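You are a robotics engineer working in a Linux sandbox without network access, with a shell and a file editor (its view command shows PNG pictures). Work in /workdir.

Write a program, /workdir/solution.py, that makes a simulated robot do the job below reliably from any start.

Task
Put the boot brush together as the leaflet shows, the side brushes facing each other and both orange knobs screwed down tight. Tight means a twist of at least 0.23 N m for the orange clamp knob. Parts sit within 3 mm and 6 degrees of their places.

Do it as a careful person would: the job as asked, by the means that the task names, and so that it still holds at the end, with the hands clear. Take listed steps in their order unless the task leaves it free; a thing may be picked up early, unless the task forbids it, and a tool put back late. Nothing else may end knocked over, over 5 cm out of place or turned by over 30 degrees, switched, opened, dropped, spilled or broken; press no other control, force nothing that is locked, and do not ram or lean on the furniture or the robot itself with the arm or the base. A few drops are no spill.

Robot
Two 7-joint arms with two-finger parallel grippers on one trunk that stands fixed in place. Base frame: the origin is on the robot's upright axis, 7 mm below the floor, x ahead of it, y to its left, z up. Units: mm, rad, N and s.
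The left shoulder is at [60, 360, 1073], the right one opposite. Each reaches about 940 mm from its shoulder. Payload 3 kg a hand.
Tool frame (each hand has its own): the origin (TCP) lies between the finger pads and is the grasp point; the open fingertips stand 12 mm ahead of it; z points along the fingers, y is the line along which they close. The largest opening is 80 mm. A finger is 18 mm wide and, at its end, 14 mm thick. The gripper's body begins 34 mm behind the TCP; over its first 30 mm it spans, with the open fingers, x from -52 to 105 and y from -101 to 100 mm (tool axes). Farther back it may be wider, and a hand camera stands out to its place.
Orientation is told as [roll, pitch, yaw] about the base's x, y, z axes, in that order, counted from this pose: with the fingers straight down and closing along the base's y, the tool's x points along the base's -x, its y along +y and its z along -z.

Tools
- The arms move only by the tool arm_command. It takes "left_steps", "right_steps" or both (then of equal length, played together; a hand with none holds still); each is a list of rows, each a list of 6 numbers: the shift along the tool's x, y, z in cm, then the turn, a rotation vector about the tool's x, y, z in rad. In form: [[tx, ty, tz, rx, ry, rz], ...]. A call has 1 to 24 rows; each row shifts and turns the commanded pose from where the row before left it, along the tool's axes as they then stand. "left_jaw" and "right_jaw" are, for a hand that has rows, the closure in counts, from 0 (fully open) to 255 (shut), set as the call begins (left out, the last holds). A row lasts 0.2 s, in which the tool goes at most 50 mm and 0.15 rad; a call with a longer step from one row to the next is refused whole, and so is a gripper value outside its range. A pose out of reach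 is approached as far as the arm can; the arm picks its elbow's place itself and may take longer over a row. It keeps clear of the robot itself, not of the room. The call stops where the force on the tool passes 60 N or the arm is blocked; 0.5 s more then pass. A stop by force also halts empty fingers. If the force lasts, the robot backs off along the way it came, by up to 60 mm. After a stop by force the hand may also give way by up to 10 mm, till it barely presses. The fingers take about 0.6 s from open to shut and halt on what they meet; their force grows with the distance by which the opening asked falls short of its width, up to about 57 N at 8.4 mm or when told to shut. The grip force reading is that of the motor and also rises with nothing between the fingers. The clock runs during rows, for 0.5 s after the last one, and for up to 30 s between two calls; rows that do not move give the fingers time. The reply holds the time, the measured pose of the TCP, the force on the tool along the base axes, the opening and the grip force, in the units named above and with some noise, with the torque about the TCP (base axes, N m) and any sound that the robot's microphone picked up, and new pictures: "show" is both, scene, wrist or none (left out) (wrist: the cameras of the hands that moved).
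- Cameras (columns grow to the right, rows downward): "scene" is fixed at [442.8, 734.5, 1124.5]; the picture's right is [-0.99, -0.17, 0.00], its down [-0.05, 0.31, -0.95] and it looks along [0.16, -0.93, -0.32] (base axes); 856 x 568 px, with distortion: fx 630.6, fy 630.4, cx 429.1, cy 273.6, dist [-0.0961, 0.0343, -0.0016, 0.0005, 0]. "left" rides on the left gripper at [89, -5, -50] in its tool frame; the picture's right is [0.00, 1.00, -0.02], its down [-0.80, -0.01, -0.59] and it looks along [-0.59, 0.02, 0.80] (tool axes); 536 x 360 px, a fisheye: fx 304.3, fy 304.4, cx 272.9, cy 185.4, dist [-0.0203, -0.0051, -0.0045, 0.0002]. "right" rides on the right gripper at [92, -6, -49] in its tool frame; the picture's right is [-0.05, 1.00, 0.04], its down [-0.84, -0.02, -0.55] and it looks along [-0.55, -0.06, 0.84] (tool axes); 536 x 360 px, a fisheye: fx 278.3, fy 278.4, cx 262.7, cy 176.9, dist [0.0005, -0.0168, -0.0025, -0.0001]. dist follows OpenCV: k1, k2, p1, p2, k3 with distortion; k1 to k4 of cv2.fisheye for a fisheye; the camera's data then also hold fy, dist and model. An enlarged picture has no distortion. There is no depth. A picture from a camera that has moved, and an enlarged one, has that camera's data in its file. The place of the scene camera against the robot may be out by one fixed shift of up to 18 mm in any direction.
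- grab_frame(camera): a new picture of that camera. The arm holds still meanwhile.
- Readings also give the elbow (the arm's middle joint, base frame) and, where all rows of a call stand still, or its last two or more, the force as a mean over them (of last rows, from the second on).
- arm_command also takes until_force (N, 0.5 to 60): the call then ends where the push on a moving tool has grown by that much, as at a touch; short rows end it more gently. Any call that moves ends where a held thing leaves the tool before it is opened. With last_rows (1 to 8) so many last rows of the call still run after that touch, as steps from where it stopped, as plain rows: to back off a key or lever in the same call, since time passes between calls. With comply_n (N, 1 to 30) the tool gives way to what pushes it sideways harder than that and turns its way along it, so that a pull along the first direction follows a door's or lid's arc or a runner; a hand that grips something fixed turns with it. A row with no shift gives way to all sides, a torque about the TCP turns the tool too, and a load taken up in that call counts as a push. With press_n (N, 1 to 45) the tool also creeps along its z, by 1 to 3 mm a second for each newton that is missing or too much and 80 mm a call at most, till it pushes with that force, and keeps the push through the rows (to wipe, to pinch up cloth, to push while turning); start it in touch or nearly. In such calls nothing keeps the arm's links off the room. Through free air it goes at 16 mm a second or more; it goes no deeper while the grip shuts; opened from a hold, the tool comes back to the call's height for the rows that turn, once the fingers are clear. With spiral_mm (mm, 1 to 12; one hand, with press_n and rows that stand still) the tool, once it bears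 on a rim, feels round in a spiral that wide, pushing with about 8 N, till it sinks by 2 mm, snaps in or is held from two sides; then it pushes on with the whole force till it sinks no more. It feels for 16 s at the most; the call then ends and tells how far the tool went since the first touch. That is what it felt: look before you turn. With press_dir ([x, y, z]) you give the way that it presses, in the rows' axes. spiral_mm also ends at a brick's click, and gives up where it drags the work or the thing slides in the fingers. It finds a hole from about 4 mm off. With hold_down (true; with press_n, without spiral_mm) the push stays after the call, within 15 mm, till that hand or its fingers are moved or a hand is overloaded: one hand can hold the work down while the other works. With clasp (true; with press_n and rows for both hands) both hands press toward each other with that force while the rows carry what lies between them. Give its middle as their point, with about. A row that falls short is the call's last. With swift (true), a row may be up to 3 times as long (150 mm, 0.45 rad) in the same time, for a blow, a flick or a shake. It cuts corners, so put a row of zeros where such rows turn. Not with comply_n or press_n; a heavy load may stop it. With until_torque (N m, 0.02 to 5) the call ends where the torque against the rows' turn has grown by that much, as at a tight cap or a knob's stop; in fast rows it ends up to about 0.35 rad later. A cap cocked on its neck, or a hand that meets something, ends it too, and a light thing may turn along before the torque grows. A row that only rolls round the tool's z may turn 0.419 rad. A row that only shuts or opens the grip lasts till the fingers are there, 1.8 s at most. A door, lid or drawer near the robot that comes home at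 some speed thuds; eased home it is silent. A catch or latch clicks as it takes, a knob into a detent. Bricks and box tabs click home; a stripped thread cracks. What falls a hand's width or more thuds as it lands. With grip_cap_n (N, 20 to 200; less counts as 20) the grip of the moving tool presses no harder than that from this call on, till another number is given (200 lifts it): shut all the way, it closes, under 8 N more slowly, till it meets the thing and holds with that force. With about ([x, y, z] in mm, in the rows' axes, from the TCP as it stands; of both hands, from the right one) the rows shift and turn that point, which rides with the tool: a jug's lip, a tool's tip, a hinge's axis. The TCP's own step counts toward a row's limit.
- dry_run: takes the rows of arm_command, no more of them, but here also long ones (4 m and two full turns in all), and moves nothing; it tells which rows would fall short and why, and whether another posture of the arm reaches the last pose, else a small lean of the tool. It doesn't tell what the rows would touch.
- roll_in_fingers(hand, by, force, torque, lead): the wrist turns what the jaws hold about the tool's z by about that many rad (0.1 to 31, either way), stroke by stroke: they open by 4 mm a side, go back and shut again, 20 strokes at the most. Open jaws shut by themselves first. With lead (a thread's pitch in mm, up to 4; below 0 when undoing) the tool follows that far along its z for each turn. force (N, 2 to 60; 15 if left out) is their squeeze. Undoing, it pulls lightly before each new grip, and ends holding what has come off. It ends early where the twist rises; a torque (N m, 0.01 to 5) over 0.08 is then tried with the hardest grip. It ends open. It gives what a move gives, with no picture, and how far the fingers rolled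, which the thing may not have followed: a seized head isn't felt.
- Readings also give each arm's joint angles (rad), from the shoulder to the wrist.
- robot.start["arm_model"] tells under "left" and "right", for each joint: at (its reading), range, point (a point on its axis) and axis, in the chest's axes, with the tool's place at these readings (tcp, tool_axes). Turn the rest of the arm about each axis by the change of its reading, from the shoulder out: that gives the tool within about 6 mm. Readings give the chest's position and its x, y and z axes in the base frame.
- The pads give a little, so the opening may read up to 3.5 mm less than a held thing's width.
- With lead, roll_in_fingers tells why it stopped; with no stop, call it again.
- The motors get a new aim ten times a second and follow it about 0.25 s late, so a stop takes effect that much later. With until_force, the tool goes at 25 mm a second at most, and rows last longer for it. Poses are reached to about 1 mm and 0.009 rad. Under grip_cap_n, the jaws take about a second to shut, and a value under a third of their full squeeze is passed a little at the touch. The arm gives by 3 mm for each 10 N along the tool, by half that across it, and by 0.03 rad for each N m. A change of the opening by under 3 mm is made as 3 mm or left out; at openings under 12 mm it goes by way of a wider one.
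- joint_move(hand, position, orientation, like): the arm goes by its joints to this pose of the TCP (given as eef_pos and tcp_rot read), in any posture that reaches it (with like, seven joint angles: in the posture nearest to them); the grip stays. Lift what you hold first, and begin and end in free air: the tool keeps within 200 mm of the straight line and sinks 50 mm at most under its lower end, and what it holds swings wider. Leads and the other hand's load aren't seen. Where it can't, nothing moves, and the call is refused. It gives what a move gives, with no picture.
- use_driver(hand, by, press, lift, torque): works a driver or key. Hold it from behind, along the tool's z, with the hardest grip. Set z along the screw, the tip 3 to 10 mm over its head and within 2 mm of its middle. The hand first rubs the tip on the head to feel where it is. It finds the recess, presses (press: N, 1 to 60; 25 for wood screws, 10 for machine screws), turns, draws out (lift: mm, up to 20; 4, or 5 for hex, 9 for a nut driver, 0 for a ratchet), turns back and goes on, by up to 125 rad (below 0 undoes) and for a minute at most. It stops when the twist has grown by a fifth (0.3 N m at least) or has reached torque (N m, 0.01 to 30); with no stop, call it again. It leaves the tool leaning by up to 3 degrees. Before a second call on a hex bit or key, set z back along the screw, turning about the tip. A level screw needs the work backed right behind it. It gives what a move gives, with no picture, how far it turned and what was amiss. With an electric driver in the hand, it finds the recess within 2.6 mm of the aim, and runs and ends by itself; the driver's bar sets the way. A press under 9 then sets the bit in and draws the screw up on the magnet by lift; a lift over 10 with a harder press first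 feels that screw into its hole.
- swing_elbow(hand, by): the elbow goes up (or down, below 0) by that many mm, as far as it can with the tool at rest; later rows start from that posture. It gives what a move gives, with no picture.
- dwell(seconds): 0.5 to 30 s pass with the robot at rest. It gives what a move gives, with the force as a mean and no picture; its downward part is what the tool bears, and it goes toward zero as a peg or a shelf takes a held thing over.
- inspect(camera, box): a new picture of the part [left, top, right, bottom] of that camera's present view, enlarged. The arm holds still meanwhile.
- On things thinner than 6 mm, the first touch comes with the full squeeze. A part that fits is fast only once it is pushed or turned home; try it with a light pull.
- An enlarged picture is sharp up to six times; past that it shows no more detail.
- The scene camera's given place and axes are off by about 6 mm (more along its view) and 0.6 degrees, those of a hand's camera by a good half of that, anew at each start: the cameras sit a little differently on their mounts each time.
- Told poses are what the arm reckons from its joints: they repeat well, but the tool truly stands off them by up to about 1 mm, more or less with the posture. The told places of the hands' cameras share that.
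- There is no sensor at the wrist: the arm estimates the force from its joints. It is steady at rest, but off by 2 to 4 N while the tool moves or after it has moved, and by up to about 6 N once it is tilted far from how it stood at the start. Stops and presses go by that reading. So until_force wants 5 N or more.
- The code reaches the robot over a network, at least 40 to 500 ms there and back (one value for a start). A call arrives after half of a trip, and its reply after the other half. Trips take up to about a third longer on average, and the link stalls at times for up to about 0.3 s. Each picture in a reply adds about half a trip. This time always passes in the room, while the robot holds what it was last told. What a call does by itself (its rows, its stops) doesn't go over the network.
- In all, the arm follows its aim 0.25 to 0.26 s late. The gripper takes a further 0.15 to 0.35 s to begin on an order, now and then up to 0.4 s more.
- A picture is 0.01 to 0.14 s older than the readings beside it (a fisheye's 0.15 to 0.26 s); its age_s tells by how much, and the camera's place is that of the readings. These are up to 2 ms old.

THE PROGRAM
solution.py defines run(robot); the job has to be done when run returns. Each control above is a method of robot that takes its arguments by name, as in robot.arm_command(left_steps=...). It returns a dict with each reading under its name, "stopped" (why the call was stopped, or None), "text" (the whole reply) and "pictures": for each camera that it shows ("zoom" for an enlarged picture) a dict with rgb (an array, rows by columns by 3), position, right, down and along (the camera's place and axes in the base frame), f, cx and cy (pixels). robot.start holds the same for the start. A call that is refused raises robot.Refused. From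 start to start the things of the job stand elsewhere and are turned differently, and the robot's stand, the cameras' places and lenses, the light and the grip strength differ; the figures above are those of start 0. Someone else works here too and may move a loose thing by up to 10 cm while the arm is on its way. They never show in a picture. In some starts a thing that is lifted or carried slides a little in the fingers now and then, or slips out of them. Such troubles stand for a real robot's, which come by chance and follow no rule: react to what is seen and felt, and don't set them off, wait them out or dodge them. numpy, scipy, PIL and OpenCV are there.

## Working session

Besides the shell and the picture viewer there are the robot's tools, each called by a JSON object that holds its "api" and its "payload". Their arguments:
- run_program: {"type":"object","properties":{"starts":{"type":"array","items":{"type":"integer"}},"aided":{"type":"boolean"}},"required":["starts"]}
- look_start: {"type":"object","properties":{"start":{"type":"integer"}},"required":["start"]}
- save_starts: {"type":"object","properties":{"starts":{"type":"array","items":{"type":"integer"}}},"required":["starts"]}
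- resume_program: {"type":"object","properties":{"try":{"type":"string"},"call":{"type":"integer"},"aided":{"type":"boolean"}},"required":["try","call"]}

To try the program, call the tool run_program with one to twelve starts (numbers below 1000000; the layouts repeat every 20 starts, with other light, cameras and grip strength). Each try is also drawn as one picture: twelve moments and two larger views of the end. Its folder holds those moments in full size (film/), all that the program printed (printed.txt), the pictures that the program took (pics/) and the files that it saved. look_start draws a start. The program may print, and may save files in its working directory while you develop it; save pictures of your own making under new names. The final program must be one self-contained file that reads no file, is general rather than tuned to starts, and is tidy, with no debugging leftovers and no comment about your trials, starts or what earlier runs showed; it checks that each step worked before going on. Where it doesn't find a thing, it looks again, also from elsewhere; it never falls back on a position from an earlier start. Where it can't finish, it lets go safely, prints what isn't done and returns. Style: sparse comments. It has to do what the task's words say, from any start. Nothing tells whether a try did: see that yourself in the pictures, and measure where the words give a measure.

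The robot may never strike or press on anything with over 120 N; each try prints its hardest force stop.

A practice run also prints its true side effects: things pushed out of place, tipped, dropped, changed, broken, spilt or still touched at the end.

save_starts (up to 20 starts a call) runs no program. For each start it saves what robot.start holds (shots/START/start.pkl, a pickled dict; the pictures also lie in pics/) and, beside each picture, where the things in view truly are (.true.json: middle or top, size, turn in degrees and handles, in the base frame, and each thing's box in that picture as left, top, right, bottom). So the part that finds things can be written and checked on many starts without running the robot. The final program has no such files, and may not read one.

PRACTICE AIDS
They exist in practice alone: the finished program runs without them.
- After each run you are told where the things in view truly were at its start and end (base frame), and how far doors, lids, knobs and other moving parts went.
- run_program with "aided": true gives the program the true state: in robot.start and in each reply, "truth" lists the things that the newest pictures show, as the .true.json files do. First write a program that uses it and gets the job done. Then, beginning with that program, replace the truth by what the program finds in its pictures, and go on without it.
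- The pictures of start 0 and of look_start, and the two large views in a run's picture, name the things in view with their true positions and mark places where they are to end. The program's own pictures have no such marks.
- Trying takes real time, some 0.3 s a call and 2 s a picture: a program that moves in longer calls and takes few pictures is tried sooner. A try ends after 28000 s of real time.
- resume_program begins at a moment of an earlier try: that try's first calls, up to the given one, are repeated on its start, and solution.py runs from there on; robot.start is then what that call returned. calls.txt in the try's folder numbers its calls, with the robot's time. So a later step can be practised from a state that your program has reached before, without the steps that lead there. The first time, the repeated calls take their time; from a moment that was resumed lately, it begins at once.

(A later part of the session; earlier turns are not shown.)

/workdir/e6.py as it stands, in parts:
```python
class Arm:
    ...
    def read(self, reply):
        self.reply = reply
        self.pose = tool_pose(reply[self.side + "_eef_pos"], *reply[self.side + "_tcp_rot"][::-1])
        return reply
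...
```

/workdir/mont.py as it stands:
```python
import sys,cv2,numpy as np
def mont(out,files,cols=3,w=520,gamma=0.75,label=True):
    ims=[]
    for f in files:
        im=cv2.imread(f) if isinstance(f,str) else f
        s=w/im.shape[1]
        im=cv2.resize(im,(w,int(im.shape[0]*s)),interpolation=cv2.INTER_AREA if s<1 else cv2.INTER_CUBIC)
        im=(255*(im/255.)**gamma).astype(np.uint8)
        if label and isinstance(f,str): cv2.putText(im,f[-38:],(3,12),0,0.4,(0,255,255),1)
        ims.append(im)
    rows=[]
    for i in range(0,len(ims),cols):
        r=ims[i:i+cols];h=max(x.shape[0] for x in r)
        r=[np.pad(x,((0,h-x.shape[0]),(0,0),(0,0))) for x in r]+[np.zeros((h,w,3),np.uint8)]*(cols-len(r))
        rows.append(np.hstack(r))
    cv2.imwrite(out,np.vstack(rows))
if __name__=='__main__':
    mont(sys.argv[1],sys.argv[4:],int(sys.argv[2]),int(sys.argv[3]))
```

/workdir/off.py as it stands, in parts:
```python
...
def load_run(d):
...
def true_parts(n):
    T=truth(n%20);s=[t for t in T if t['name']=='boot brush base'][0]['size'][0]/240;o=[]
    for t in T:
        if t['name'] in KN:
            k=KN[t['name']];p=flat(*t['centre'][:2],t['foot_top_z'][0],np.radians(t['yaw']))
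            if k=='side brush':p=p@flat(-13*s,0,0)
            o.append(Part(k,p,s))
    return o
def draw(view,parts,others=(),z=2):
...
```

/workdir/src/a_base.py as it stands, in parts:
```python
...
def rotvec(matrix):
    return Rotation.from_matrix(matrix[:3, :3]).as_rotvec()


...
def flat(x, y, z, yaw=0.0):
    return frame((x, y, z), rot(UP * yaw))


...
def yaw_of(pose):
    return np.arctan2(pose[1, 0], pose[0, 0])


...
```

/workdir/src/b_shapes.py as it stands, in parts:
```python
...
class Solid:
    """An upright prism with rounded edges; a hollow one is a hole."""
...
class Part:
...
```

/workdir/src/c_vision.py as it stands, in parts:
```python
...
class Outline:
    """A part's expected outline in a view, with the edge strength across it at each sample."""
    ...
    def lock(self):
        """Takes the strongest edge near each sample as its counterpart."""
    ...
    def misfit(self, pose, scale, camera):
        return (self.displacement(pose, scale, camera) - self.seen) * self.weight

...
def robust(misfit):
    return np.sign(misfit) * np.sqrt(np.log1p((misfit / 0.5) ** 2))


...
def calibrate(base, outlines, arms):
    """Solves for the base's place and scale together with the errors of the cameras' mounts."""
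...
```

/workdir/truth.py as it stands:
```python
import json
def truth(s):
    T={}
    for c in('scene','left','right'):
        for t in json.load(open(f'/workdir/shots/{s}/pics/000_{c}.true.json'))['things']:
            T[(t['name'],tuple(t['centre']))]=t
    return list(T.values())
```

{"api": "run_program", "payload": {"starts": [1,2,4,6,7,8,9,10,12,15,17,18], "aided": true}}

```text
start 1: the program ran to its end; ended at 102 s after 47 calls; force stops 0; side effects: none; picture: runs/009_start1/film.png
truly, at the start (base frame, mm): boot brush base middle [634.0, 96.0, 794.0], turned 46.0 degrees; flat tread brush middle [399.0, 194.0, 764.0], turned 156.0 degrees; black riser middle [457.0, 288.0, 766.0], turned 9.0 degrees; dark side brush middle [619.0, 366.0, 761.0], turned -130.0 degrees; flat tread brush middle [503.0, -160.0, 764.0], turned 78.0 degrees; black riser middle [428.0, -92.0, 766.0], turned 175.0 degrees; dark side brush middle [671.0, -106.0, 761.0], turned 73.0 degrees; orange clamp knob middle [431.0, 383.0, 753.0], turned -151.0 degrees; orange clamp knob middle [396.0, -204.0, 753.0], turned 162.0 degrees; silver stud middle [449.0, 516.0, 767.0], turned -38.0 degrees; boot brush leaflet middle [882.0, 109.0, 884.0], turned -86.0 degrees; red heel stud middle [414.0, 544.0, 769.0], turned -38.0 degrees; stud leaflet middle [826.0, 633.0, 884.0], turned -87.0 degrees; long stud block middle [396.0, 558.0, 754.0], turned -38.0 degrees; silver stud middle [378.0, 572.0, 767.0], turned -38.0 degrees
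truly, at the end (base frame, mm): boot brush base middle [634.0, 96.0, 794.0], turned 46.0 degrees; flat tread brush middle [399.0, 194.0, 764.0], turned 156.0 degrees; black riser middle [457.0, 288.0, 766.0], turned 9.0 degrees; dark side brush middle [619.0, 366.0, 761.0], turned -130.0 degrees; flat tread brush middle [503.0, -160.0, 764.0], turned 78.0 degrees; black riser middle [428.0, -92.0, 766.0], turned 175.0 degrees; dark side brush middle [671.0, -106.0, 761.0], turned 73.0 degrees; orange clamp knob middle [431.0, 383.0, 753.0], turned -151.0 degrees; orange clamp knob middle [396.0, -204.0, 753.0], turned 162.0 degrees; silver stud middle [449.0, 516.0, 767.0], turned -38.0 degrees; red heel stud middle [414.0, 544.0, 769.0], turned -38.0 degrees; silver stud middle [378.0, 572.0, 767.0], turned -38.0 degrees; long stud block middle [396.0, 558.0, 754.0], turned -38.0 degrees; silver stud middle [343.0, 599.0, 767.0], turned -38.0 degrees
0.8 0.0

start 2: the program ran to its end; ended at 96 s after 47 calls; force stops 0; side effects: none; picture: runs/009_start2/film.png
truly, at the start (base frame, mm): boot brush base middle [641.0, -8.0, 790.0], turned -53.0 degrees; flat tread brush middle [470.0, 47.0, 761.0], turned 72.0 degrees; black riser middle [561.0, 278.0, 763.0], turned 149.0 degrees; dark side brush middle [476.0, -82.0, 757.0], turned -113.0 degrees; flat tread brush middle [649.0, 206.0, 761.0], turned 11.0 degrees; black riser middle [387.0, -3.0, 763.0], turned 126.0 degrees; dark side brush middle [679.0, -203.0, 757.0], turned -100.0 degrees; orange clamp knob middle [428.0, 302.0, 750.0], turned 148.0 degrees; orange clamp knob middle [562.0, -186.0, 750.0], turned 154.0 degrees; silver stud middle [434.0, 386.0, 763.0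], turned -111.0 degrees; red heel stud middle [450.0, 428.0, 766.0], turned -111.0 degrees; silver stud middle [466.0, 470.0, 763.0], turned -111.0 degrees; long stud block middle [458.0, 449.0, 750.0], turned -111.0 degrees; silver stud middle [481.0, 513.0, 763.0], turned -111.0 degrees; boot brush leaflet middle [861.0, 118.0, 878.0], turned -84.0 degrees
truly, at the end (base frame, mm): boot brush base middle [641.0, -8.0, 790.0], turned -53.0 degrees; flat tread brush middle [470.0, 47.0, 761.0], turned 72.0 degrees; black riser middle [561.0, 278.0, 763.0], turned 149.0 degrees; dark side brush middle [471.0, -76.0, 757.0], turned -113.0 degrees; flat tread brush middle [649.0, 206.0, 761.0], turned 11.0 degrees; black riser middle [387.0, -3.0, 763.0], turned 126.0 degrees; dark side brush middle [679.0, -203.0, 757.0], turned -100.0 degrees; orange clamp knob middle [428.0, 302.0, 750.0], turned 148.0 degrees; orange clamp knob middle [562.0, -186.0, 750.0], turned 154.0 degrees; silver stud middle [434.0, 386.0, 763.0], turned -111.0 degrees; red heel stud middle [450.0, 428.0, 766.0], turned -111.0 degrees; silver stud middle [466.0, 470.0, 763.0], turned -111.0 degrees; long stud block middle [458.0, 449.0, 750.0], turned -111.0 degrees; silver stud middle [481.0, 513.0, 763.0], turned -111.0 degrees
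truly, parts that move: light switch rocker turns from -7 (shut) to 7 (open) degrees: 7 at the start, 7 to 7 on the way, 7 at the end
0.2 1.1

start 4: the program ran to its end; ended at 88 s after 47 calls; force stops 0; side effects: none; picture: runs/009_start4/film.png
truly, at the start (base frame, mm): boot brush base middle [711.0, -88.0, 781.0], turned 87.0 degrees; flat tread brush middle [701.0, 166.0, 753.0], turned -33.0 degrees; black riser middle [528.0, 183.0, 754.0], turned -125.0 degrees; dark side brush middle [507.0, 87.0, 749.0], turned -174.0 degrees; flat tread brush middle [746.0, -281.0, 753.0], turned -138.0 degrees; black riser middle [611.0, -311.0, 754.0], turned 122.0 degrees; dark side brush middle [552.0, -201.0, 749.0], turned 118.0 degrees; orange clamp knob middle [561.0, 253.0, 742.0], turned 48.0 degrees; orange clamp knob middle [470.0, -236.0, 742.0], turned -144.0 degrees; silver stud middle [632.0, 367.0, 756.0], turned -59.0 degrees; red heel stud middle [609.0, 406.0, 759.0], turned -59.0 degrees; long stud block middle [598.0, 425.0, 743.0], turned -59.0 degrees; silver stud middle [586.0, 445.0, 756.0], turned -59.0 degrees
truly, at the end (base frame, mm): boot brush base middle [711.0, -88.0, 781.0], turned 87.0 degrees; flat tread brush middle [701.0, 166.0, 753.0], turned -33.0 degrees; black riser middle [528.0, 183.0, 754.0], turned -125.0 degrees; dark side brush middle [507.0, 87.0, 749.0], turned -174.0 degrees; flat tread brush middle [746.0, -281.0, 753.0], turned -138.0 degrees; black riser middle [611.0, -311.0, 754.0], turned 122.0 degrees; dark side brush middle [552.0, -201.0, 749.0], turned 118.0 degrees; orange clamp knob middle [561.0, 253.0, 742.0], turned 48.0 degrees; orange clamp knob middle [470.0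, -236.0, 742.0], turned -144.0 degrees; silver stud middle [563.0, 483.0, 756.0], turned -59.0 degrees; silver stud middle [586.0, 445.0, 756.0], turned -59.0 degrees; red heel stud middle [609.0, 406.0, 759.0], turned -59.0 degrees; long stud block middle [598.0, 425.0, 743.0], turned -59.0 degrees; silver stud middle [632.0, 367.0, 756.0], turned -59.0 degrees; short stud block middle [514.0, 623.0, 743.0], turned -90.0 degrees
0.4 0.3

start 6: the program ran to its end; ended at 83 s after 47 calls; force stops 0; side effects: none; picture: runs/009_start6/film.png
truly, at the start (base frame, mm): boot brush base middle [743.0, -73.0, 786.0], turned -107.0 degrees; flat tread brush middle [582.0, -14.0, 758.0], turned 82.0 degrees; black riser middle [524.0, 156.0, 759.0], turned 149.0 degrees; dark side brush middle [558.0, -175.0, 754.0], turned -177.0 degrees; flat tread brush middle [734.0, 240.0, 758.0], turned -82.0 degrees; black riser middle [728.0, -262.0, 759.0], turned 9.0 degrees; dark side brush middle [839.0, -286.0, 754.0], turned 38.0 degrees; orange clamp knob middle [627.0, -206.0, 747.0], turned -94.0 degrees; orange clamp knob middle [639.0, -268.0, 747.0], turned -178.0 degrees; silver stud middle [569.0, 338.0, 761.0], turned -117.0 degrees; red heel stud middle [590.0, 378.0, 763.0], turned -117.0 degrees; long stud block middle [600.0, 398.0, 748.0], turned -117.0 degrees; silver stud middle [610.0, 418.0, 761.0], turned -117.0 degrees; silver stud middle [631.0, 458.0, 761.0], turned -117.0 degrees; short stud block middle [591.0, 588.0, 748.0], turned -91.0 degrees
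truly, at the end (base frame, mm): boot brush base middle [743.0, -73.0, 786.0], turned -107.0 degrees; flat tread brush middle [582.0, -14.0, 758.0], turned 82.0 degrees; black riser middle [524.0, 156.0, 759.0], turned 149.0 degrees; dark side brush middle [558.0, -175.0, 754.0], turned -177.0 degrees; flat tread brush middle [734.0, 240.0, 758.0], turned -82.0 degrees; black riser middle [728.0, -262.0, 759.0], turned 9.0 degrees; dark side brush middle [839.0, -286.0, 754.0], turned 38.0 degrees; orange clamp knob middle [627.0, -206.0, 747.0], turned -94.0 degrees; orange clamp knob middle [639.0, -268.0, 747.0], turned -178.0 degrees; silver stud middle [569.0, 338.0, 761.0], turned -117.0 degrees; red heel stud middle [590.0, 378.0, 763.0], turned -117.0 degrees; silver stud middle [610.0, 418.0, 761.0], turned -117.0 degrees; long stud block middle [600.0, 398.0, 748.0], turned -117.0 degrees; silver stud middle [631.0, 458.0, 761.0], turned -117.0 degrees; short stud block middle [591.0, 588.0, 748.0], turned -91.0 degrees
0.5 -0.3

start 7: the program ran to its end; ended at 95 s after 47 calls; force stops 0; side effects: none; picture: runs/009_start7/film.png
truly, at the start (base frame, mm): boot brush base middle [676.0, -72.0, 789.0], turned 81.0 degrees; flat tread brush middle [496.0, 64.0, 762.0], turned -94.0 degrees; black riser middle [419.0, 0.0, 763.0], turned 25.0 degrees; dark side brush middle [520.0, -230.0, 758.0], turned -176.0 degrees; flat tread brush middle [657.0, 178.0, 762.0], turned 88.0 degrees; black riser middle [462.0, -104.0, 763.0], turned -64.0 degrees; dark side brush middle [428.0, -271.0, 758.0], turned 153.0 degrees; orange clamp knob middle [544.0, 193.0, 751.0], turned -165.0 degrees; orange clamp knob middle [646.0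, -224.0, 751.0], turned 167.0 degrees; silver stud middle [509.0, 243.0, 765.0], turned -51.0 degrees; red heel stud middle [480.0, 278.0, 768.0], turned -51.0 degrees; boot brush leaflet middle [929.0, -43.0, 871.0], turned -81.0 degrees; long stud block middle [466.0, 295.0, 752.0], turned -51.0 degrees; silver stud middle [452.0, 313.0, 765.0], turned -51.0 degrees
truly, at the end (base frame, mm): boot brush base middle [676.0, -72.0, 789.0], turned 81.0 degrees; flat tread brush middle [496.0, 64.0, 762.0], turned -94.0 degrees; black riser middle [419.0, 0.0, 763.0], turned 25.0 degrees; dark side brush middle [520.0, -230.0, 758.0], turned -176.0 degrees; flat tread brush middle [657.0, 178.0, 762.0], turned 88.0 degrees; black riser middle [462.0, -104.0, 763.0], turned -64.0 degrees; dark side brush middle [428.0, -271.0, 758.0], turned 153.0 degrees; orange clamp knob middle [544.0, 193.0, 751.0], turned -165.0 degrees; orange clamp knob middle [646.0, -224.0, 751.0], turned 167.0 degrees; silver stud middle [452.0, 313.0, 765.0], turned -51.0 degrees; red heel stud middle [480.0, 278.0, 768.0], turned -51.0 degrees; long stud block middle [466.0, 295.0, 752.0], turned -51.0 degrees; silver stud middle [509.0, 243.0, 765.0], turned -51.0 degrees
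0.6 0.5

start 8: the program ran to its end; ended at 83 s after 47 calls; force stops 0; side effects: none; picture: runs/009_start8/film.png
truly, at the start (base frame, mm): boot brush base middle [655.0, -3.0, 793.0], turned -88.0 degrees; flat tread brush middle [575.0, 203.0, 764.0], turned 63.0 degrees; black riser middle [450.0, 132.0, 765.0], turned -165.0 degrees; dark side brush middle [729.0, 304.0, 760.0], turned 55.0 degrees; flat tread brush middle [509.0, -247.0, 764.0], turned -118.0 degrees; black riser middle [651.0, -221.0, 765.0], turned 2.0 degrees; dark side brush middle [479.0, 2.0, 760.0], turned -89.0 degrees; orange clamp knob middle [621.0, 300.0, 752.0], turned 79.0 degrees; orange clamp knob middle [439.0, -160.0, 752.0], turned -80.0 degrees; silver stud middle [522.0, 348.0, 766.0], turned -75.0 degrees; red heel stud middle [510.0, 391.0, 769.0], turned -75.0 degrees; long stud block middle [504.0, 413.0, 753.0], turned -75.0 degrees; silver stud middle [498.0, 435.0, 766.0], turned -75.0 degrees; silver stud middle [486.0, 478.0, 766.0], turned -75.0 degrees
truly, at the end (base frame, mm): boot brush base middle [655.0, -3.0, 793.0], turned -88.0 degrees; flat tread brush middle [576.0, 205.0, 764.0], turned 64.0 degrees; black riser middle [450.0, 132.0, 765.0], turned -165.0 degrees; dark side brush middle [729.0, 304.0, 760.0], turned 55.0 degrees; flat tread brush middle [509.0, -247.0, 764.0], turned -118.0 degrees; black riser middle [651.0, -221.0, 765.0], turned 2.0 degrees; dark side brush middle [479.0, 2.0, 760.0], turned -89.0 degrees; orange clamp knob middle [621.0, 300.0, 752.0], turned 79.0 degrees; orange clamp knob middle [439.0, -160.0, 752.0], turned -80.0 degrees; silver stud middle [498.0, 435.0, 766.0], turned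 -75.0 degrees; red heel stud middle [510.0, 391.0, 769.0], turned -75.0 degrees; silver stud middle [486.0, 478.0, 766.0], turned -75.0 degrees; silver stud middle [522.0, 348.0, 766.0], turned -75.0 degrees; long stud block middle [504.0, 413.0, 753.0], turned -75.0 degrees
truly, parts that move: light switch rocker turns from -7 (shut) to 7 (open) degrees: 7 at the start, 7 to 7 on the way, 7 at the end
-0.1 6.0

start 9: the program ran to its end; ended at 83 s after 47 calls; force stops 0; side effects: none; picture: runs/009_start9/film.png
truly, at the start (base frame, mm): boot brush base middle [680.0, 35.0, 788.0], turned -133.0 degrees; flat tread brush middle [740.0, -208.0, 760.0], turned 18.0 degrees; black riser middle [479.0, 163.0, 762.0], turned 17.0 degrees; dark side brush middle [494.0, -72.0, 756.0], turned -24.0 degrees; flat tread brush middle [717.0, 228.0, 760.0], turned -31.0 degrees; black riser middle [536.0, -240.0, 762.0], turned 58.0 degrees; dark side brush middle [588.0, 349.0, 756.0], turned 116.0 degrees; orange clamp knob middle [403.0, -40.0, 749.0], turned -21.0 degrees; orange clamp knob middle [410.0, -142.0, 749.0], turned 68.0 degrees; red heel stud middle [447.0, 486.0, 766.0], turned -139.0 degrees; silver stud middle [413.0, 456.0, 763.0], turned -139.0 degrees; silver stud middle [481.0, 515.0, 763.0], turned -139.0 degrees; long stud block middle [464.0, 501.0, 750.0], turned -139.0 degrees; silver stud middle [515.0, 545.0, 763.0], turned -139.0 degrees
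truly, at the end (base frame, mm): boot brush base middle [680.0, 35.0, 788.0], turned -133.0 degrees; flat tread brush middle [740.0, -208.0, 760.0], turned 18.0 degrees; black riser middle [479.0, 163.0, 762.0], turned 17.0 degrees; dark side brush middle [494.0, -72.0, 756.0], turned -24.0 degrees; flat tread brush middle [717.0, 228.0, 760.0], turned -31.0 degrees; black riser middle [536.0, -240.0, 762.0], turned 58.0 degrees; dark side brush middle [588.0, 349.0, 756.0], turned 116.0 degrees; orange clamp knob middle [403.0, -40.0, 749.0], turned -21.0 degrees; orange clamp knob middle [410.0, -142.0, 749.0], turned 68.0 degrees; silver stud middle [413.0, 456.0, 763.0], turned -139.0 degrees; red heel stud middle [447.0, 486.0, 766.0], turned -139.0 degrees; silver stud middle [481.0, 515.0, 763.0], turned -139.0 degrees; long stud block middle [464.0, 501.0, 750.0], turned -139.0 degrees; silver stud middle [515.0, 545.0, 763.0], turned -139.0 degrees
truly, parts that move: light switch rocker turns from -7 (shut) to 7 (open) degrees: 7 at the start, 7 to 7 on the way, 7 at the end
0.3 0.5

start 10: the program ran to its end; ended at 96 s after 47 calls; force stops 0; side effects: none; picture: runs/009_start10/film.png
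truly, at the start (base frame, mm): boot brush base middle [607.0, 10.0, 785.0], turned 10.0 degrees; flat tread brush middle [547.0, -169.0, 755.0], turned 164.0 degrees; black riser middle [580.0, 324.0, 757.0], turned -147.0 degrees; dark side brush middle [664.0, 162.0, 751.0], turned 106.0 degrees; flat tread brush middle [510.0, 238.0, 755.0], turned 87.0 degrees; black riser middle [434.0, -162.0, 757.0], turned 84.0 degrees; dark side brush middle [410.0, -60.0, 751.0], turned -59.0 degrees; orange clamp knob middle [396.0, 251.0, 744.0], turned -118.0 degrees; orange clamp knob middle [365.0, -153.0, 744.0], turned -113.0 degrees; silver stud middle [415.0, 437.0, 758.0], turned -134.0 degrees; red heel stud middle [446.0, 470.0, 760.0], turned -134.0 degrees; silver stud middle [477.0, 502.0, 758.0], turned -134.0 degrees; long stud block middle [462.0, 486.0, 745.0], turned -134.0 degrees; silver stud middle [508.0, 535.0, 758.0], turned -134.0 degrees
truly, at the end (base frame, mm): boot brush base middle [607.0, 10.0, 785.0], turned 10.0 degrees; flat tread brush middle [547.0, -169.0, 755.0], turned 164.0 degrees; black riser middle [580.0, 324.0, 757.0], turned -147.0 degrees; dark side brush middle [664.0, 162.0, 751.0], turned 106.0 degrees; flat tread brush middle [510.0, 238.0, 755.0], turned 87.0 degrees; black riser middle [434.0, -162.0, 757.0], turned 84.0 degrees; dark side brush middle [410.0, -60.0, 751.0], turned -59.0 degrees; orange clamp knob middle [396.0, 251.0, 744.0], turned -118.0 degrees; orange clamp knob middle [365.0, -153.0, 744.0], turned -113.0 degrees; silver stud middle [415.0, 437.0, 758.0], turned -134.0 degrees; red heel stud middle [446.0, 470.0, 760.0], turned -134.0 degrees; silver stud middle [477.0, 502.0, 758.0],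 turned -134.0 degrees; long stud block middle [462.0, 486.0, 745.0], turned -134.0 degrees; silver stud middle [508.0, 535.0, 758.0], turned -134.0 degrees
truly, parts that move: light switch rocker turns from -7 (shut) to 7 (open) degrees: 7 at the start, 7 to 7 on the way, 7 at the end
-0.5 -0.1

start 12: the program ran to its end; ended at 82 s after 47 calls; force stops 0; side effects: none; picture: runs/009_start12/film.png
truly, at the start (base frame, mm): boot brush base middle [672.0, 97.0, 788.0], turned -68.0 degrees; flat tread brush middle [635.0, 387.0, 761.0], turned -46.0 degrees; black riser middle [812.0, 139.0, 762.0], turned -2.0 degrees; dark side brush middle [492.0, 337.0, 757.0], turned 178.0 degrees; flat tread brush middle [640.0, -98.0, 761.0], turned -57.0 degrees; black riser middle [789.0, -186.0, 762.0], turned -135.0 degrees; dark side brush middle [484.0, -127.0, 757.0], turned -140.0 degrees; orange clamp knob middle [666.0, 259.0, 750.0], turned -45.0 degrees; orange clamp knob middle [748.0, -90.0, 750.0], turned 95.0 degrees; silver stud middle [555.0, 494.0, 764.0], turned -70.0 degrees; red heel stud middle [539.0, 537.0, 767.0], turned -70.0 degrees; long stud block middle [532.0, 558.0, 751.0], turned -70.0 degrees; silver stud middle [524.0, 579.0, 764.0], turned -70.0 degrees; silver stud middle [509.0, 621.0, 764.0], turned -70.0 degrees
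truly, at the end (base frame, mm): boot brush base middle [672.0, 97.0, 788.0], turned -68.0 degrees; flat tread brush middle [635.0, 387.0, 761.0], turned -46.0 degrees; black riser middle [812.0, 139.0, 762.0], turned -2.0 degrees; dark side brush middle [492.0, 337.0, 757.0], turned 178.0 degrees; flat tread brush middle [640.0, -98.0, 761.0], turned -57.0 degrees; black riser middle [789.0, -186.0, 762.0], turned -135.0 degrees; dark side brush middle [484.0, -127.0, 757.0], turned -140.0 degrees; orange clamp knob middle [666.0, 259.0, 750.0], turned -45.0 degrees; orange clamp knob middle [748.0, -90.0, 750.0], turned 95.0 degrees; silver stud middle [555.0, 494.0, 764.0], turned -70.0 degrees; red heel stud middle [539.0, 537.0, 767.0], turned -70.0 degrees; silver stud middle [524.0, 579.0, 764.0], turned -70.0 degrees; long stud block middle [532.0, 558.0, 751.0], turned -70.0 degrees; silver stud middle [509.0, 621.0, 764.0], turned -70.0 degrees
0.4 0.3

start 15: the program ran to its end; ended at 85 s after 47 calls; force stops 0; side effects: none; picture: runs/009_start15/film.png
truly, at the start (base frame, mm): boot brush base middle [768.0, -138.0, 791.0], turned 100.0 degrees; flat tread brush middle [570.0, 12.0, 762.0], turned -87.0 degrees; black riser middle [861.0, 49.0, 764.0], turned 0.0 degrees; dark side brush middle [721.0, 60.0, 758.0], turned -147.0 degrees; flat tread brush middle [565.0, -190.0, 762.0], turned 2.0 degrees; black riser middle [487.0, -309.0, 764.0], turned -96.0 degrees; dark side brush middle [761.0, -355.0, 758.0], turned 150.0 degrees; orange clamp knob middle [623.0, 131.0, 751.0], turned 147.0 degrees; orange clamp knob middle [502.0, -386.0, 751.0], turned -163.0 degrees; silver stud middle [588.0, 205.0,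 765.0], turned -129.0 degrees; red heel stud middle [616.0, 239.0, 767.0], turned -129.0 degrees; silver stud middle [645.0, 274.0, 765.0], turned -129.0 degrees; long stud block middle [630.0, 257.0, 751.0], turned -129.0 degrees
truly, at the end (base frame, mm): boot brush base middle [768.0, -138.0, 791.0], turned 100.0 degrees; flat tread brush middle [570.0, 12.0, 762.0], turned -87.0 degrees; black riser middle [861.0, 49.0, 764.0], turned 0.0 degrees; dark side brush middle [721.0, 60.0, 758.0], turned -147.0 degrees; flat tread brush middle [565.0, -190.0, 762.0], turned 2.0 degrees; black riser middle [487.0, -309.0, 764.0], turned -96.0 degrees; dark side brush middle [761.0, -355.0, 758.0], turned 150.0 degrees; orange clamp knob middle [623.0, 131.0, 751.0], turned 147.0 degrees; orange clamp knob middle [502.0, -386.0, 751.0], turned -163.0 degrees; red heel stud middle [616.0, 239.0, 767.0], turned -129.0 degrees; silver stud middle [588.0, 205.0, 765.0], turned -129.0 degrees; silver stud middle [645.0, 274.0, 765.0], turned -129.0 degrees; silver stud middle [673.0, 309.0, 765.0], turned -129.0 degrees; long stud block middle [630.0, 257.0, 751.0], turned -129.0 degrees; short stud block middle [674.0, 497.0, 751.0], turned -86.0 degrees
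0.3 0.7

start 17: the program ran to its end; ended at 102 s after 47 calls; force stops 0; side effects: none; picture: runs/009_start17/film.png
truly, at the start (base frame, mm): boot brush base middle [614.0, -79.0, 790.0], turned -69.0 degrees; flat tread brush middle [614.0, 187.0, 762.0], turned -59.0 degrees; black riser middle [798.0, 47.0, 763.0], turned -104.0 degrees; dark side brush middle [745.0, -237.0, 758.0], turned 136.0 degrees; flat tread brush middle [744.0, 172.0, 762.0], turned 14.0 degrees; black riser middle [652.0, -281.0, 763.0], turned -129.0 degrees; dark side brush middle [847.0, -211.0, 758.0], turned -171.0 degrees; orange clamp knob middle [494.0, -118.0, 751.0], turned 68.0 degrees; orange clamp knob middle [561.0, -265.0, 751.0], turned -100.0 degrees; silver stud middle [566.0, 340.0, 766.0], turned -68.0 degrees; red heel stud middle [549.0, 382.0, 768.0], turned -68.0 degrees; long stud block middle [541.0, 403.0, 752.0], turned -68.0 degrees; silver stud middle [532.0, 424.0, 766.0], turned -68.0 degrees; silver stud middle [515.0, 465.0, 766.0], turned -68.0 degrees
truly, at the end (base frame, mm): boot brush base middle [614.0, -79.0, 790.0], turned -69.0 degrees; flat tread brush middle [614.0, 187.0, 762.0], turned -59.0 degrees; black riser middle [798.0, 47.0, 763.0], turned -104.0 degrees; dark side brush middle [745.0, -237.0, 758.0], turned 136.0 degrees; flat tread brush middle [744.0, 172.0, 762.0], turned 14.0 degrees; black riser middle [652.0, -281.0, 763.0], turned -129.0 degrees; dark side brush middle [847.0, -211.0, 758.0], turned -171.0 degrees; orange clamp knob middle [494.0, -118.0, 751.0], turned 68.0 degrees; orange clamp knob middle [561.0, -265.0, 751.0], turned -100.0 degrees; silver stud middle [515.0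, 465.0, 766.0], turned -68.0 degrees; silver stud middle [532.0, 424.0, 766.0], turned -68.0 degrees; red heel stud middle [549.0, 382.0, 768.0], turned -68.0 degrees; long stud block middle [541.0, 403.0, 752.0], turned -68.0 degrees; silver stud middle [566.0, 340.0, 766.0], turned -68.0 degrees; short stud block middle [519.0, 610.0, 752.0], turned -86.0 degrees
0.7 0.6

start 18: the program ran to its end; ended at 86 s after 47 calls; force stops 0; side effects: none; picture: runs/009_start18/film.png
truly, at the start (base frame, mm): boot brush base middle [672.0, -2.0, 778.0], turned -170.0 degrees; flat tread brush middle [509.0, 89.0, 750.0], turned -104.0 degrees; black riser middle [609.0, 121.0, 751.0], turned -101.0 degrees; dark side brush middle [745.0, 147.0, 746.0], turned 72.0 degrees; flat tread brush middle [446.0, -64.0, 750.0], turned -101.0 degrees; black riser middle [611.0, -250.0, 751.0], turned -23.0 degrees; dark side brush middle [662.0, -154.0, 746.0], turned 88.0 degrees; orange clamp knob middle [512.0, 200.0, 739.0], turned -147.0 degrees; orange clamp knob middle [542.0, -174.0, 739.0], turned 173.0 degrees; silver stud middle [555.0, 397.0, 753.0], turned -94.0 degrees; boot brush leaflet middle [932.0, -2.0, 870.0], turned -91.0 degrees; red heel stud middle [558.0, 441.0, 755.0], turned -94.0 degrees
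truly, at the end (base frame, mm): boot brush base middle [672.0, -2.0, 778.0], turned -170.0 degrees; flat tread brush middle [509.0, 89.0, 750.0], turned -104.0 degrees; black riser middle [609.0, 121.0, 751.0], turned -101.0 degrees; dark side brush middle [745.0, 147.0, 746.0], turned 72.0 degrees; flat tread brush middle [446.0, -64.0, 750.0], turned -101.0 degrees; black riser middle [611.0, -250.0, 751.0], turned -23.0 degrees; dark side brush middle [662.0, -154.0, 746.0], turned 88.0 degrees; orange clamp knob middle [512.0, 200.0, 739.0], turned -147.0 degrees; orange clamp knob middle [542.0, -174.0, 739.0], turned 173.0 degrees; silver stud middle [555.0, 397.0, 753.0], turned -94.0 degrees; red heel stud middle [558.0, 441.0, 755.0], turned -94.0 degrees; silver stud middle [560.0, 486.0, 753.0], turned -94.0 degrees; long stud block middle [559.0, 464.0, 740.0], turned -94.0 degrees; silver stud middle [563.0, 531.0, 753.0], turned -94.0 degrees
truly, parts that move: light switch rocker turns from -7 (shut) to 7 (open) degrees: 7 at the start, 7 to 7 on the way, 7 at the end
-0.1 0.2
```

```bash
cd /workdir; cat > t1.py <<'E'
from off import *
import sys
for d in sorted(glob.glob('runs/%s_*'%sys.argv[1])):
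    n,arms,V=load_run(d);b=true_parts(n)[0];t0=time.time()
    b0=Part('base',b.pose@flat(4,-3,-4,.03),.96)
    F=[Fit(b0,[v],[10,10,16,.015,.015,.07]) for v in V]
    print(n,' '.join('%d/%d'%(100*f.support,f.count) for f in F),'touch',open(d+'/printed.txt').read().strip())
    for A in ([arms['right']],[arms['left']],list(arms.values())[::-1]):
        O=[o for f in F for o in f.outlines if o.view.arm in A and f.support>.7 and f.count>40]
        r,E,w=calibrate(b0,O,A)
        print('   ',np.round(r.pose[:3,3]-b.pose[:3,3],1),round(np.degrees(yaw_of(r.pose)),2),round((r.scale-b.scale)*240,1),[np.round(np.r_[e[:3,3],rotvec(e)*1000],1).tolist() for e in E.values()] if len(A)==1 else '',round(w,2))
E
python3 t1.py 009
```

```text
1 100/107 97/88 100/115 100/104 100/103 100/114 92/79 75/78 89/103 90/92 99/109 97/102 82/84 100/105 100/113 82/85 touch 0.8 0.0
    [ 0.4 -0.5  3. ] 46.33 0.1 [[2.0, -1.5, 1.1, -5.7, -0.9, -3.2]] 0.51
    [-0.1 -0.9  2.1] 46.25 0.7 [[1.8, 2.1, 3.3, 4.8, 6.4, -2.0]] 0.26
    [ 0.2 -0.7  2.4] 46.31 0.4  0.65
10 100/108 98/112 96/96 100/91 98/104 71/75 98/101 78/80 86/100 97/101 98/90 99/102 85/93 90/99 93/102 97/97 touch -0.5 -0.1
    [-0.5 -1.6  1.4] 10.03 -0.7 [[-0.5, 1.5, 3.9, 4.1, -2.7, 1.7]] 0.44
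    [-0.1 -0.3  0.6] 10.34 -0.4 [[-2.5, -1.6, 3.2, 1.5, -9.3, -3.3]] 0.26
    [-0.1 -0.8  1.5] 10.23 -0.2  1.23
12 100/115 100/103 97/92 100/109 100/99 100/115 100/81 98/98 94/96 97/97 92/94 100/102 96/106 100/109 99/109 90/96 touch 0.4 0.3
    [ 1.2 -1.3  2.1] -67.73 -0.9 [[-0.2, 3.3, 7.2, -8.7, 5.7, 1.1]] 0.42
    [ 0.4 -0.4  1.6] -67.59 0.1 [[1.8, -2.2, -2.7, -11.5, -2.6, -1.5]] 0.33
    [ 0.7 -0.5  2.1] -67.61 -0.3  0.66
15 100/110 100/89 100/91 100/115 94/90 100/106 100/65 93/108 97/100 99/115 95/96 83/30 81/91 91/57 88/90 83/86 touch 0.3 0.7
    [-0.9  0.6  1.5] 100.0 -0.1 [[-0.9, 2.1, 3.5, -6.5, 6.4, 3.5]] 0.25
    [-0.   1.1  0.8] 100.05 -0.5 [[3.5, 0.6, 2.4, -3.1, 4.5, -4.6]] 0.37
    [-0.7  0.7  3.1] 99.84 -1.0  0.71
17 100/88 86/93 100/114 100/100 100/116 100/109 100/106 100/116 91/93 100/116 84/85 100/107 95/105 100/105 87/93 100/90 touch 0.7 0.6
    [-0.   0.2  2.1] -68.71 0.1 [[-0.1, 1.3, 3.8, 1.3, -4.3, -4.5]] 0.34
    [0.1 0.2 2.8] -68.86 -0.6 [[0.9, -0.2, -3.3, -6.2, -2.4, -0.1]] 0.3
    [0.1 0.2 2.3] -68.8 -0.2  0.36
18 96/77 100/108 85/78 100/104 95/85 93/106 100/102 80/83 92/107 84/88 100/102 95/85 86/94 72/80 84/90 97/89 touch -0.1 0.2
    [-0.3 -0.   1.9] -170.32 -0.4 [[-2.3, 0.9, 0.8, -2.5, -3.1, -0.3]] 2.58
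    [ 0.1 -0.7  2.5] -170.35 -1.3 [[-0.1, 1.1, 5.7, -1.7, 3.2, 1.8]] 0.43
    [-0.  -0.4  2. ] -170.35 -0.9  2.07
2 98/114 92/100 100/105 100/115 100/116 100/115 100/89 96/112 74/77 100/116 87/88 100/86 72/75 97/112 83/86 90/93 touch 0.2 1.1
    [ 0.1 -0.5  2.1] -53.33 0.2 [[0.3, 0.4, -2.8, -9.9, 0.6, 7.9]] 0.44
    [ 0.9 -0.6  3.6] -53.28 0.8 [[0.9, -1.2, -13.6, 7.9, 7.6, 4.4]] 0.42
    [ 0.4 -0.5  2.7] -53.36 0.4  0.66
4 100/114 100/108 100/96 100/116 100/87 100/114 100/99 94/109 95/97 100/109 97/102 100/79 86/100 98/91 100/109 99/101 touch 0.4 0.3
    [-0.2  0.4  1.6] 87.19 -0.1 [[-2.6, 1.2, 3.5, -4.5, 4.4, -3.5]] 0.25
    [0.1 0.3 0.6] 87.33 -0.5 [[0.7, -0.6, -5.7, 3.1, -0.7, 2.6]] 0.81
    [-0.1  0.3  1.7] 87.23 -0.7  0.77
6 86/93 91/99 100/94 100/114 82/65 100/114 100/98 98/99 85/89 100/105 100/93 92/51 93/108 100/85 100/110 68/71 touch 0.5 -0.3
    [0.9 0.7 2.3] -106.7 0.2 [[0.3, 3.8, 0.0, -2.1, 1.9, -1.8]] 0.35
    [-0.4  0.3  0.5] -106.93 -0.4 [[1.8, 1.0, -2.5, -7.6, 0.8, 1.4]] 0.73
    [0.5 0.6 1.4] -106.65 0.3  0.87
7 100/114 100/115 100/100 100/116 100/97 100/109 100/98 95/106 74/77 100/110 100/105 100/82 95/110 91/93 100/110 98/103 touch 0.6 0.5
    [0.2 0.  1.7] 81.23 0.5 [[2.2, -0.1, -0.1, -4.4, -6.0, 2.6]] 2.58
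    [-0.4 -0.4  1.4] 81.15 -0.0 [[2.7, -2.2, -3.9, -0.6, -1.0, 4.4]] 0.4
    [-0.2 -0.2  1.4] 81.21 0.1  2.96
8 100/115 100/109 100/115 100/116 100/116 100/116 100/101 100/110 66/68 68/75 100/104 97/90 86/94 86/89 91/101 89/90 touch -0.1 6.0
    [1.4 1.3 3. ] -87.84 0.7 [[2.1, 4.7, 0.5, -0.9, 0.6, 3.2]] 0.32
    [0.3 0.3 2.1] -87.73 0.1 [[2.2, 1.2, -4.3, 1.4, 5.2, -1.6]] 0.33
    [0.5 0.5 2.3] -87.78 0.1  0.98
9 88/96 100/116 98/90 100/107 98/93 99/114 100/75 86/89 95/104 75/78 100/100 100/95 94/104 73/77 100/116 80/82 touch 0.3 0.5
    [ 0.4 -0.5  1.7] -132.5 0.2 [[-0.6, 1.6, 5.3, -3.9, 4.6, 1.3]] 0.5
    [ 0.2 -0.6  1.7] -132.6 -0.2 [[-0.3, -2.0, 0.5, 4.0, -3.3, 4.1]] 0.4
    [ 0.3 -0.6  1.7] -132.53 0.0  0.51
```

```bash
cd /workdir; cat > t2.py <<'E'
from off import *
import sys
D=[load_run(d) for d in sorted(glob.glob('runs/009_*'))]
def go(show=False):
  out=[];ims=[]
  for n,arms,V in D:
    b=true_parts(n)[0]
    for a in arms.values():
        a.camera_error=np.eye(4);W=[v for v in V if v.arm is a]
        F=[Fit(b,[v],[8,8,10,.012,.012,.02]) for v in W]
        O=[o for f in F for o in f.outlines if f.support>.7 and f.count>40]
        r,E,w=calibrate(b,O,[a])
        for k in range(2):
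            a.camera_error=E[a];O=[Outline(r,v,.5,()) for v in W];O=[o for o in O if len(o.points)>20];[o.lock() for o in O]
            r,E,w=calibrate(r,O,[a])
        a.camera_error=E[a]
        m=np.concatenate([o.misfit(r.pose,r.scale,o.view.camera)[o.weight>.5] for o in O])
        out.append([r.pose[2,3]-b.pose[2,3],(r.scale-b.scale)*240,np.median(abs(m)),np.mean(robust(m)**2),w])
        if show and (n,a.side) in((18,'right'),(7,'right'),(8,'right'),(2,'left')):ims+=[draw(W[i],[r]) for i in (4,7)]
  print(np.round(np.mean(out,0),3),np.round(np.std(out,0),2));return ims
for W,T,bv in((132,10,1.5),(132,12,1.5),(132,13,1.5),(132,12,.8),(132,12,2.2),(132,11,.8)):
    SHAPES['base'][0]=Solid('green',(240,W,T),bevel=bv);print(W,T,bv,end=' ');ims=go(T==12 and bv==1.5)
    if ims:mont('tmp/a.png',ims,2,900)
E
python3 t2.py
```

```text
132 10 1.5 [ 1.909 -0.1    0.186  0.412  0.427] [0.77 0.48 0.04 0.11 0.16]
132 12 1.5 [ 0.582 -0.78   0.226  0.475  0.528] [0.94 0.59 0.04 0.11 0.2 ]
132 13 1.5 [-0.158 -1.07   0.244  0.525  0.618] [1.12 0.69 0.04 0.11 0.23]
132 12 0.8 [ 0.511 -1.199  0.242  0.519  0.599] [1.06 0.71 0.04 0.11 0.26]
132 12 2.2 [ 0.653 -0.364  0.209  0.448  0.506] [0.86 0.51 0.04 0.12 0.18]
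132 11 0.8 [ 1.223 -0.894  0.223  0.47   0.514] [0.93 0.63 0.04 0.11 0.23]
```

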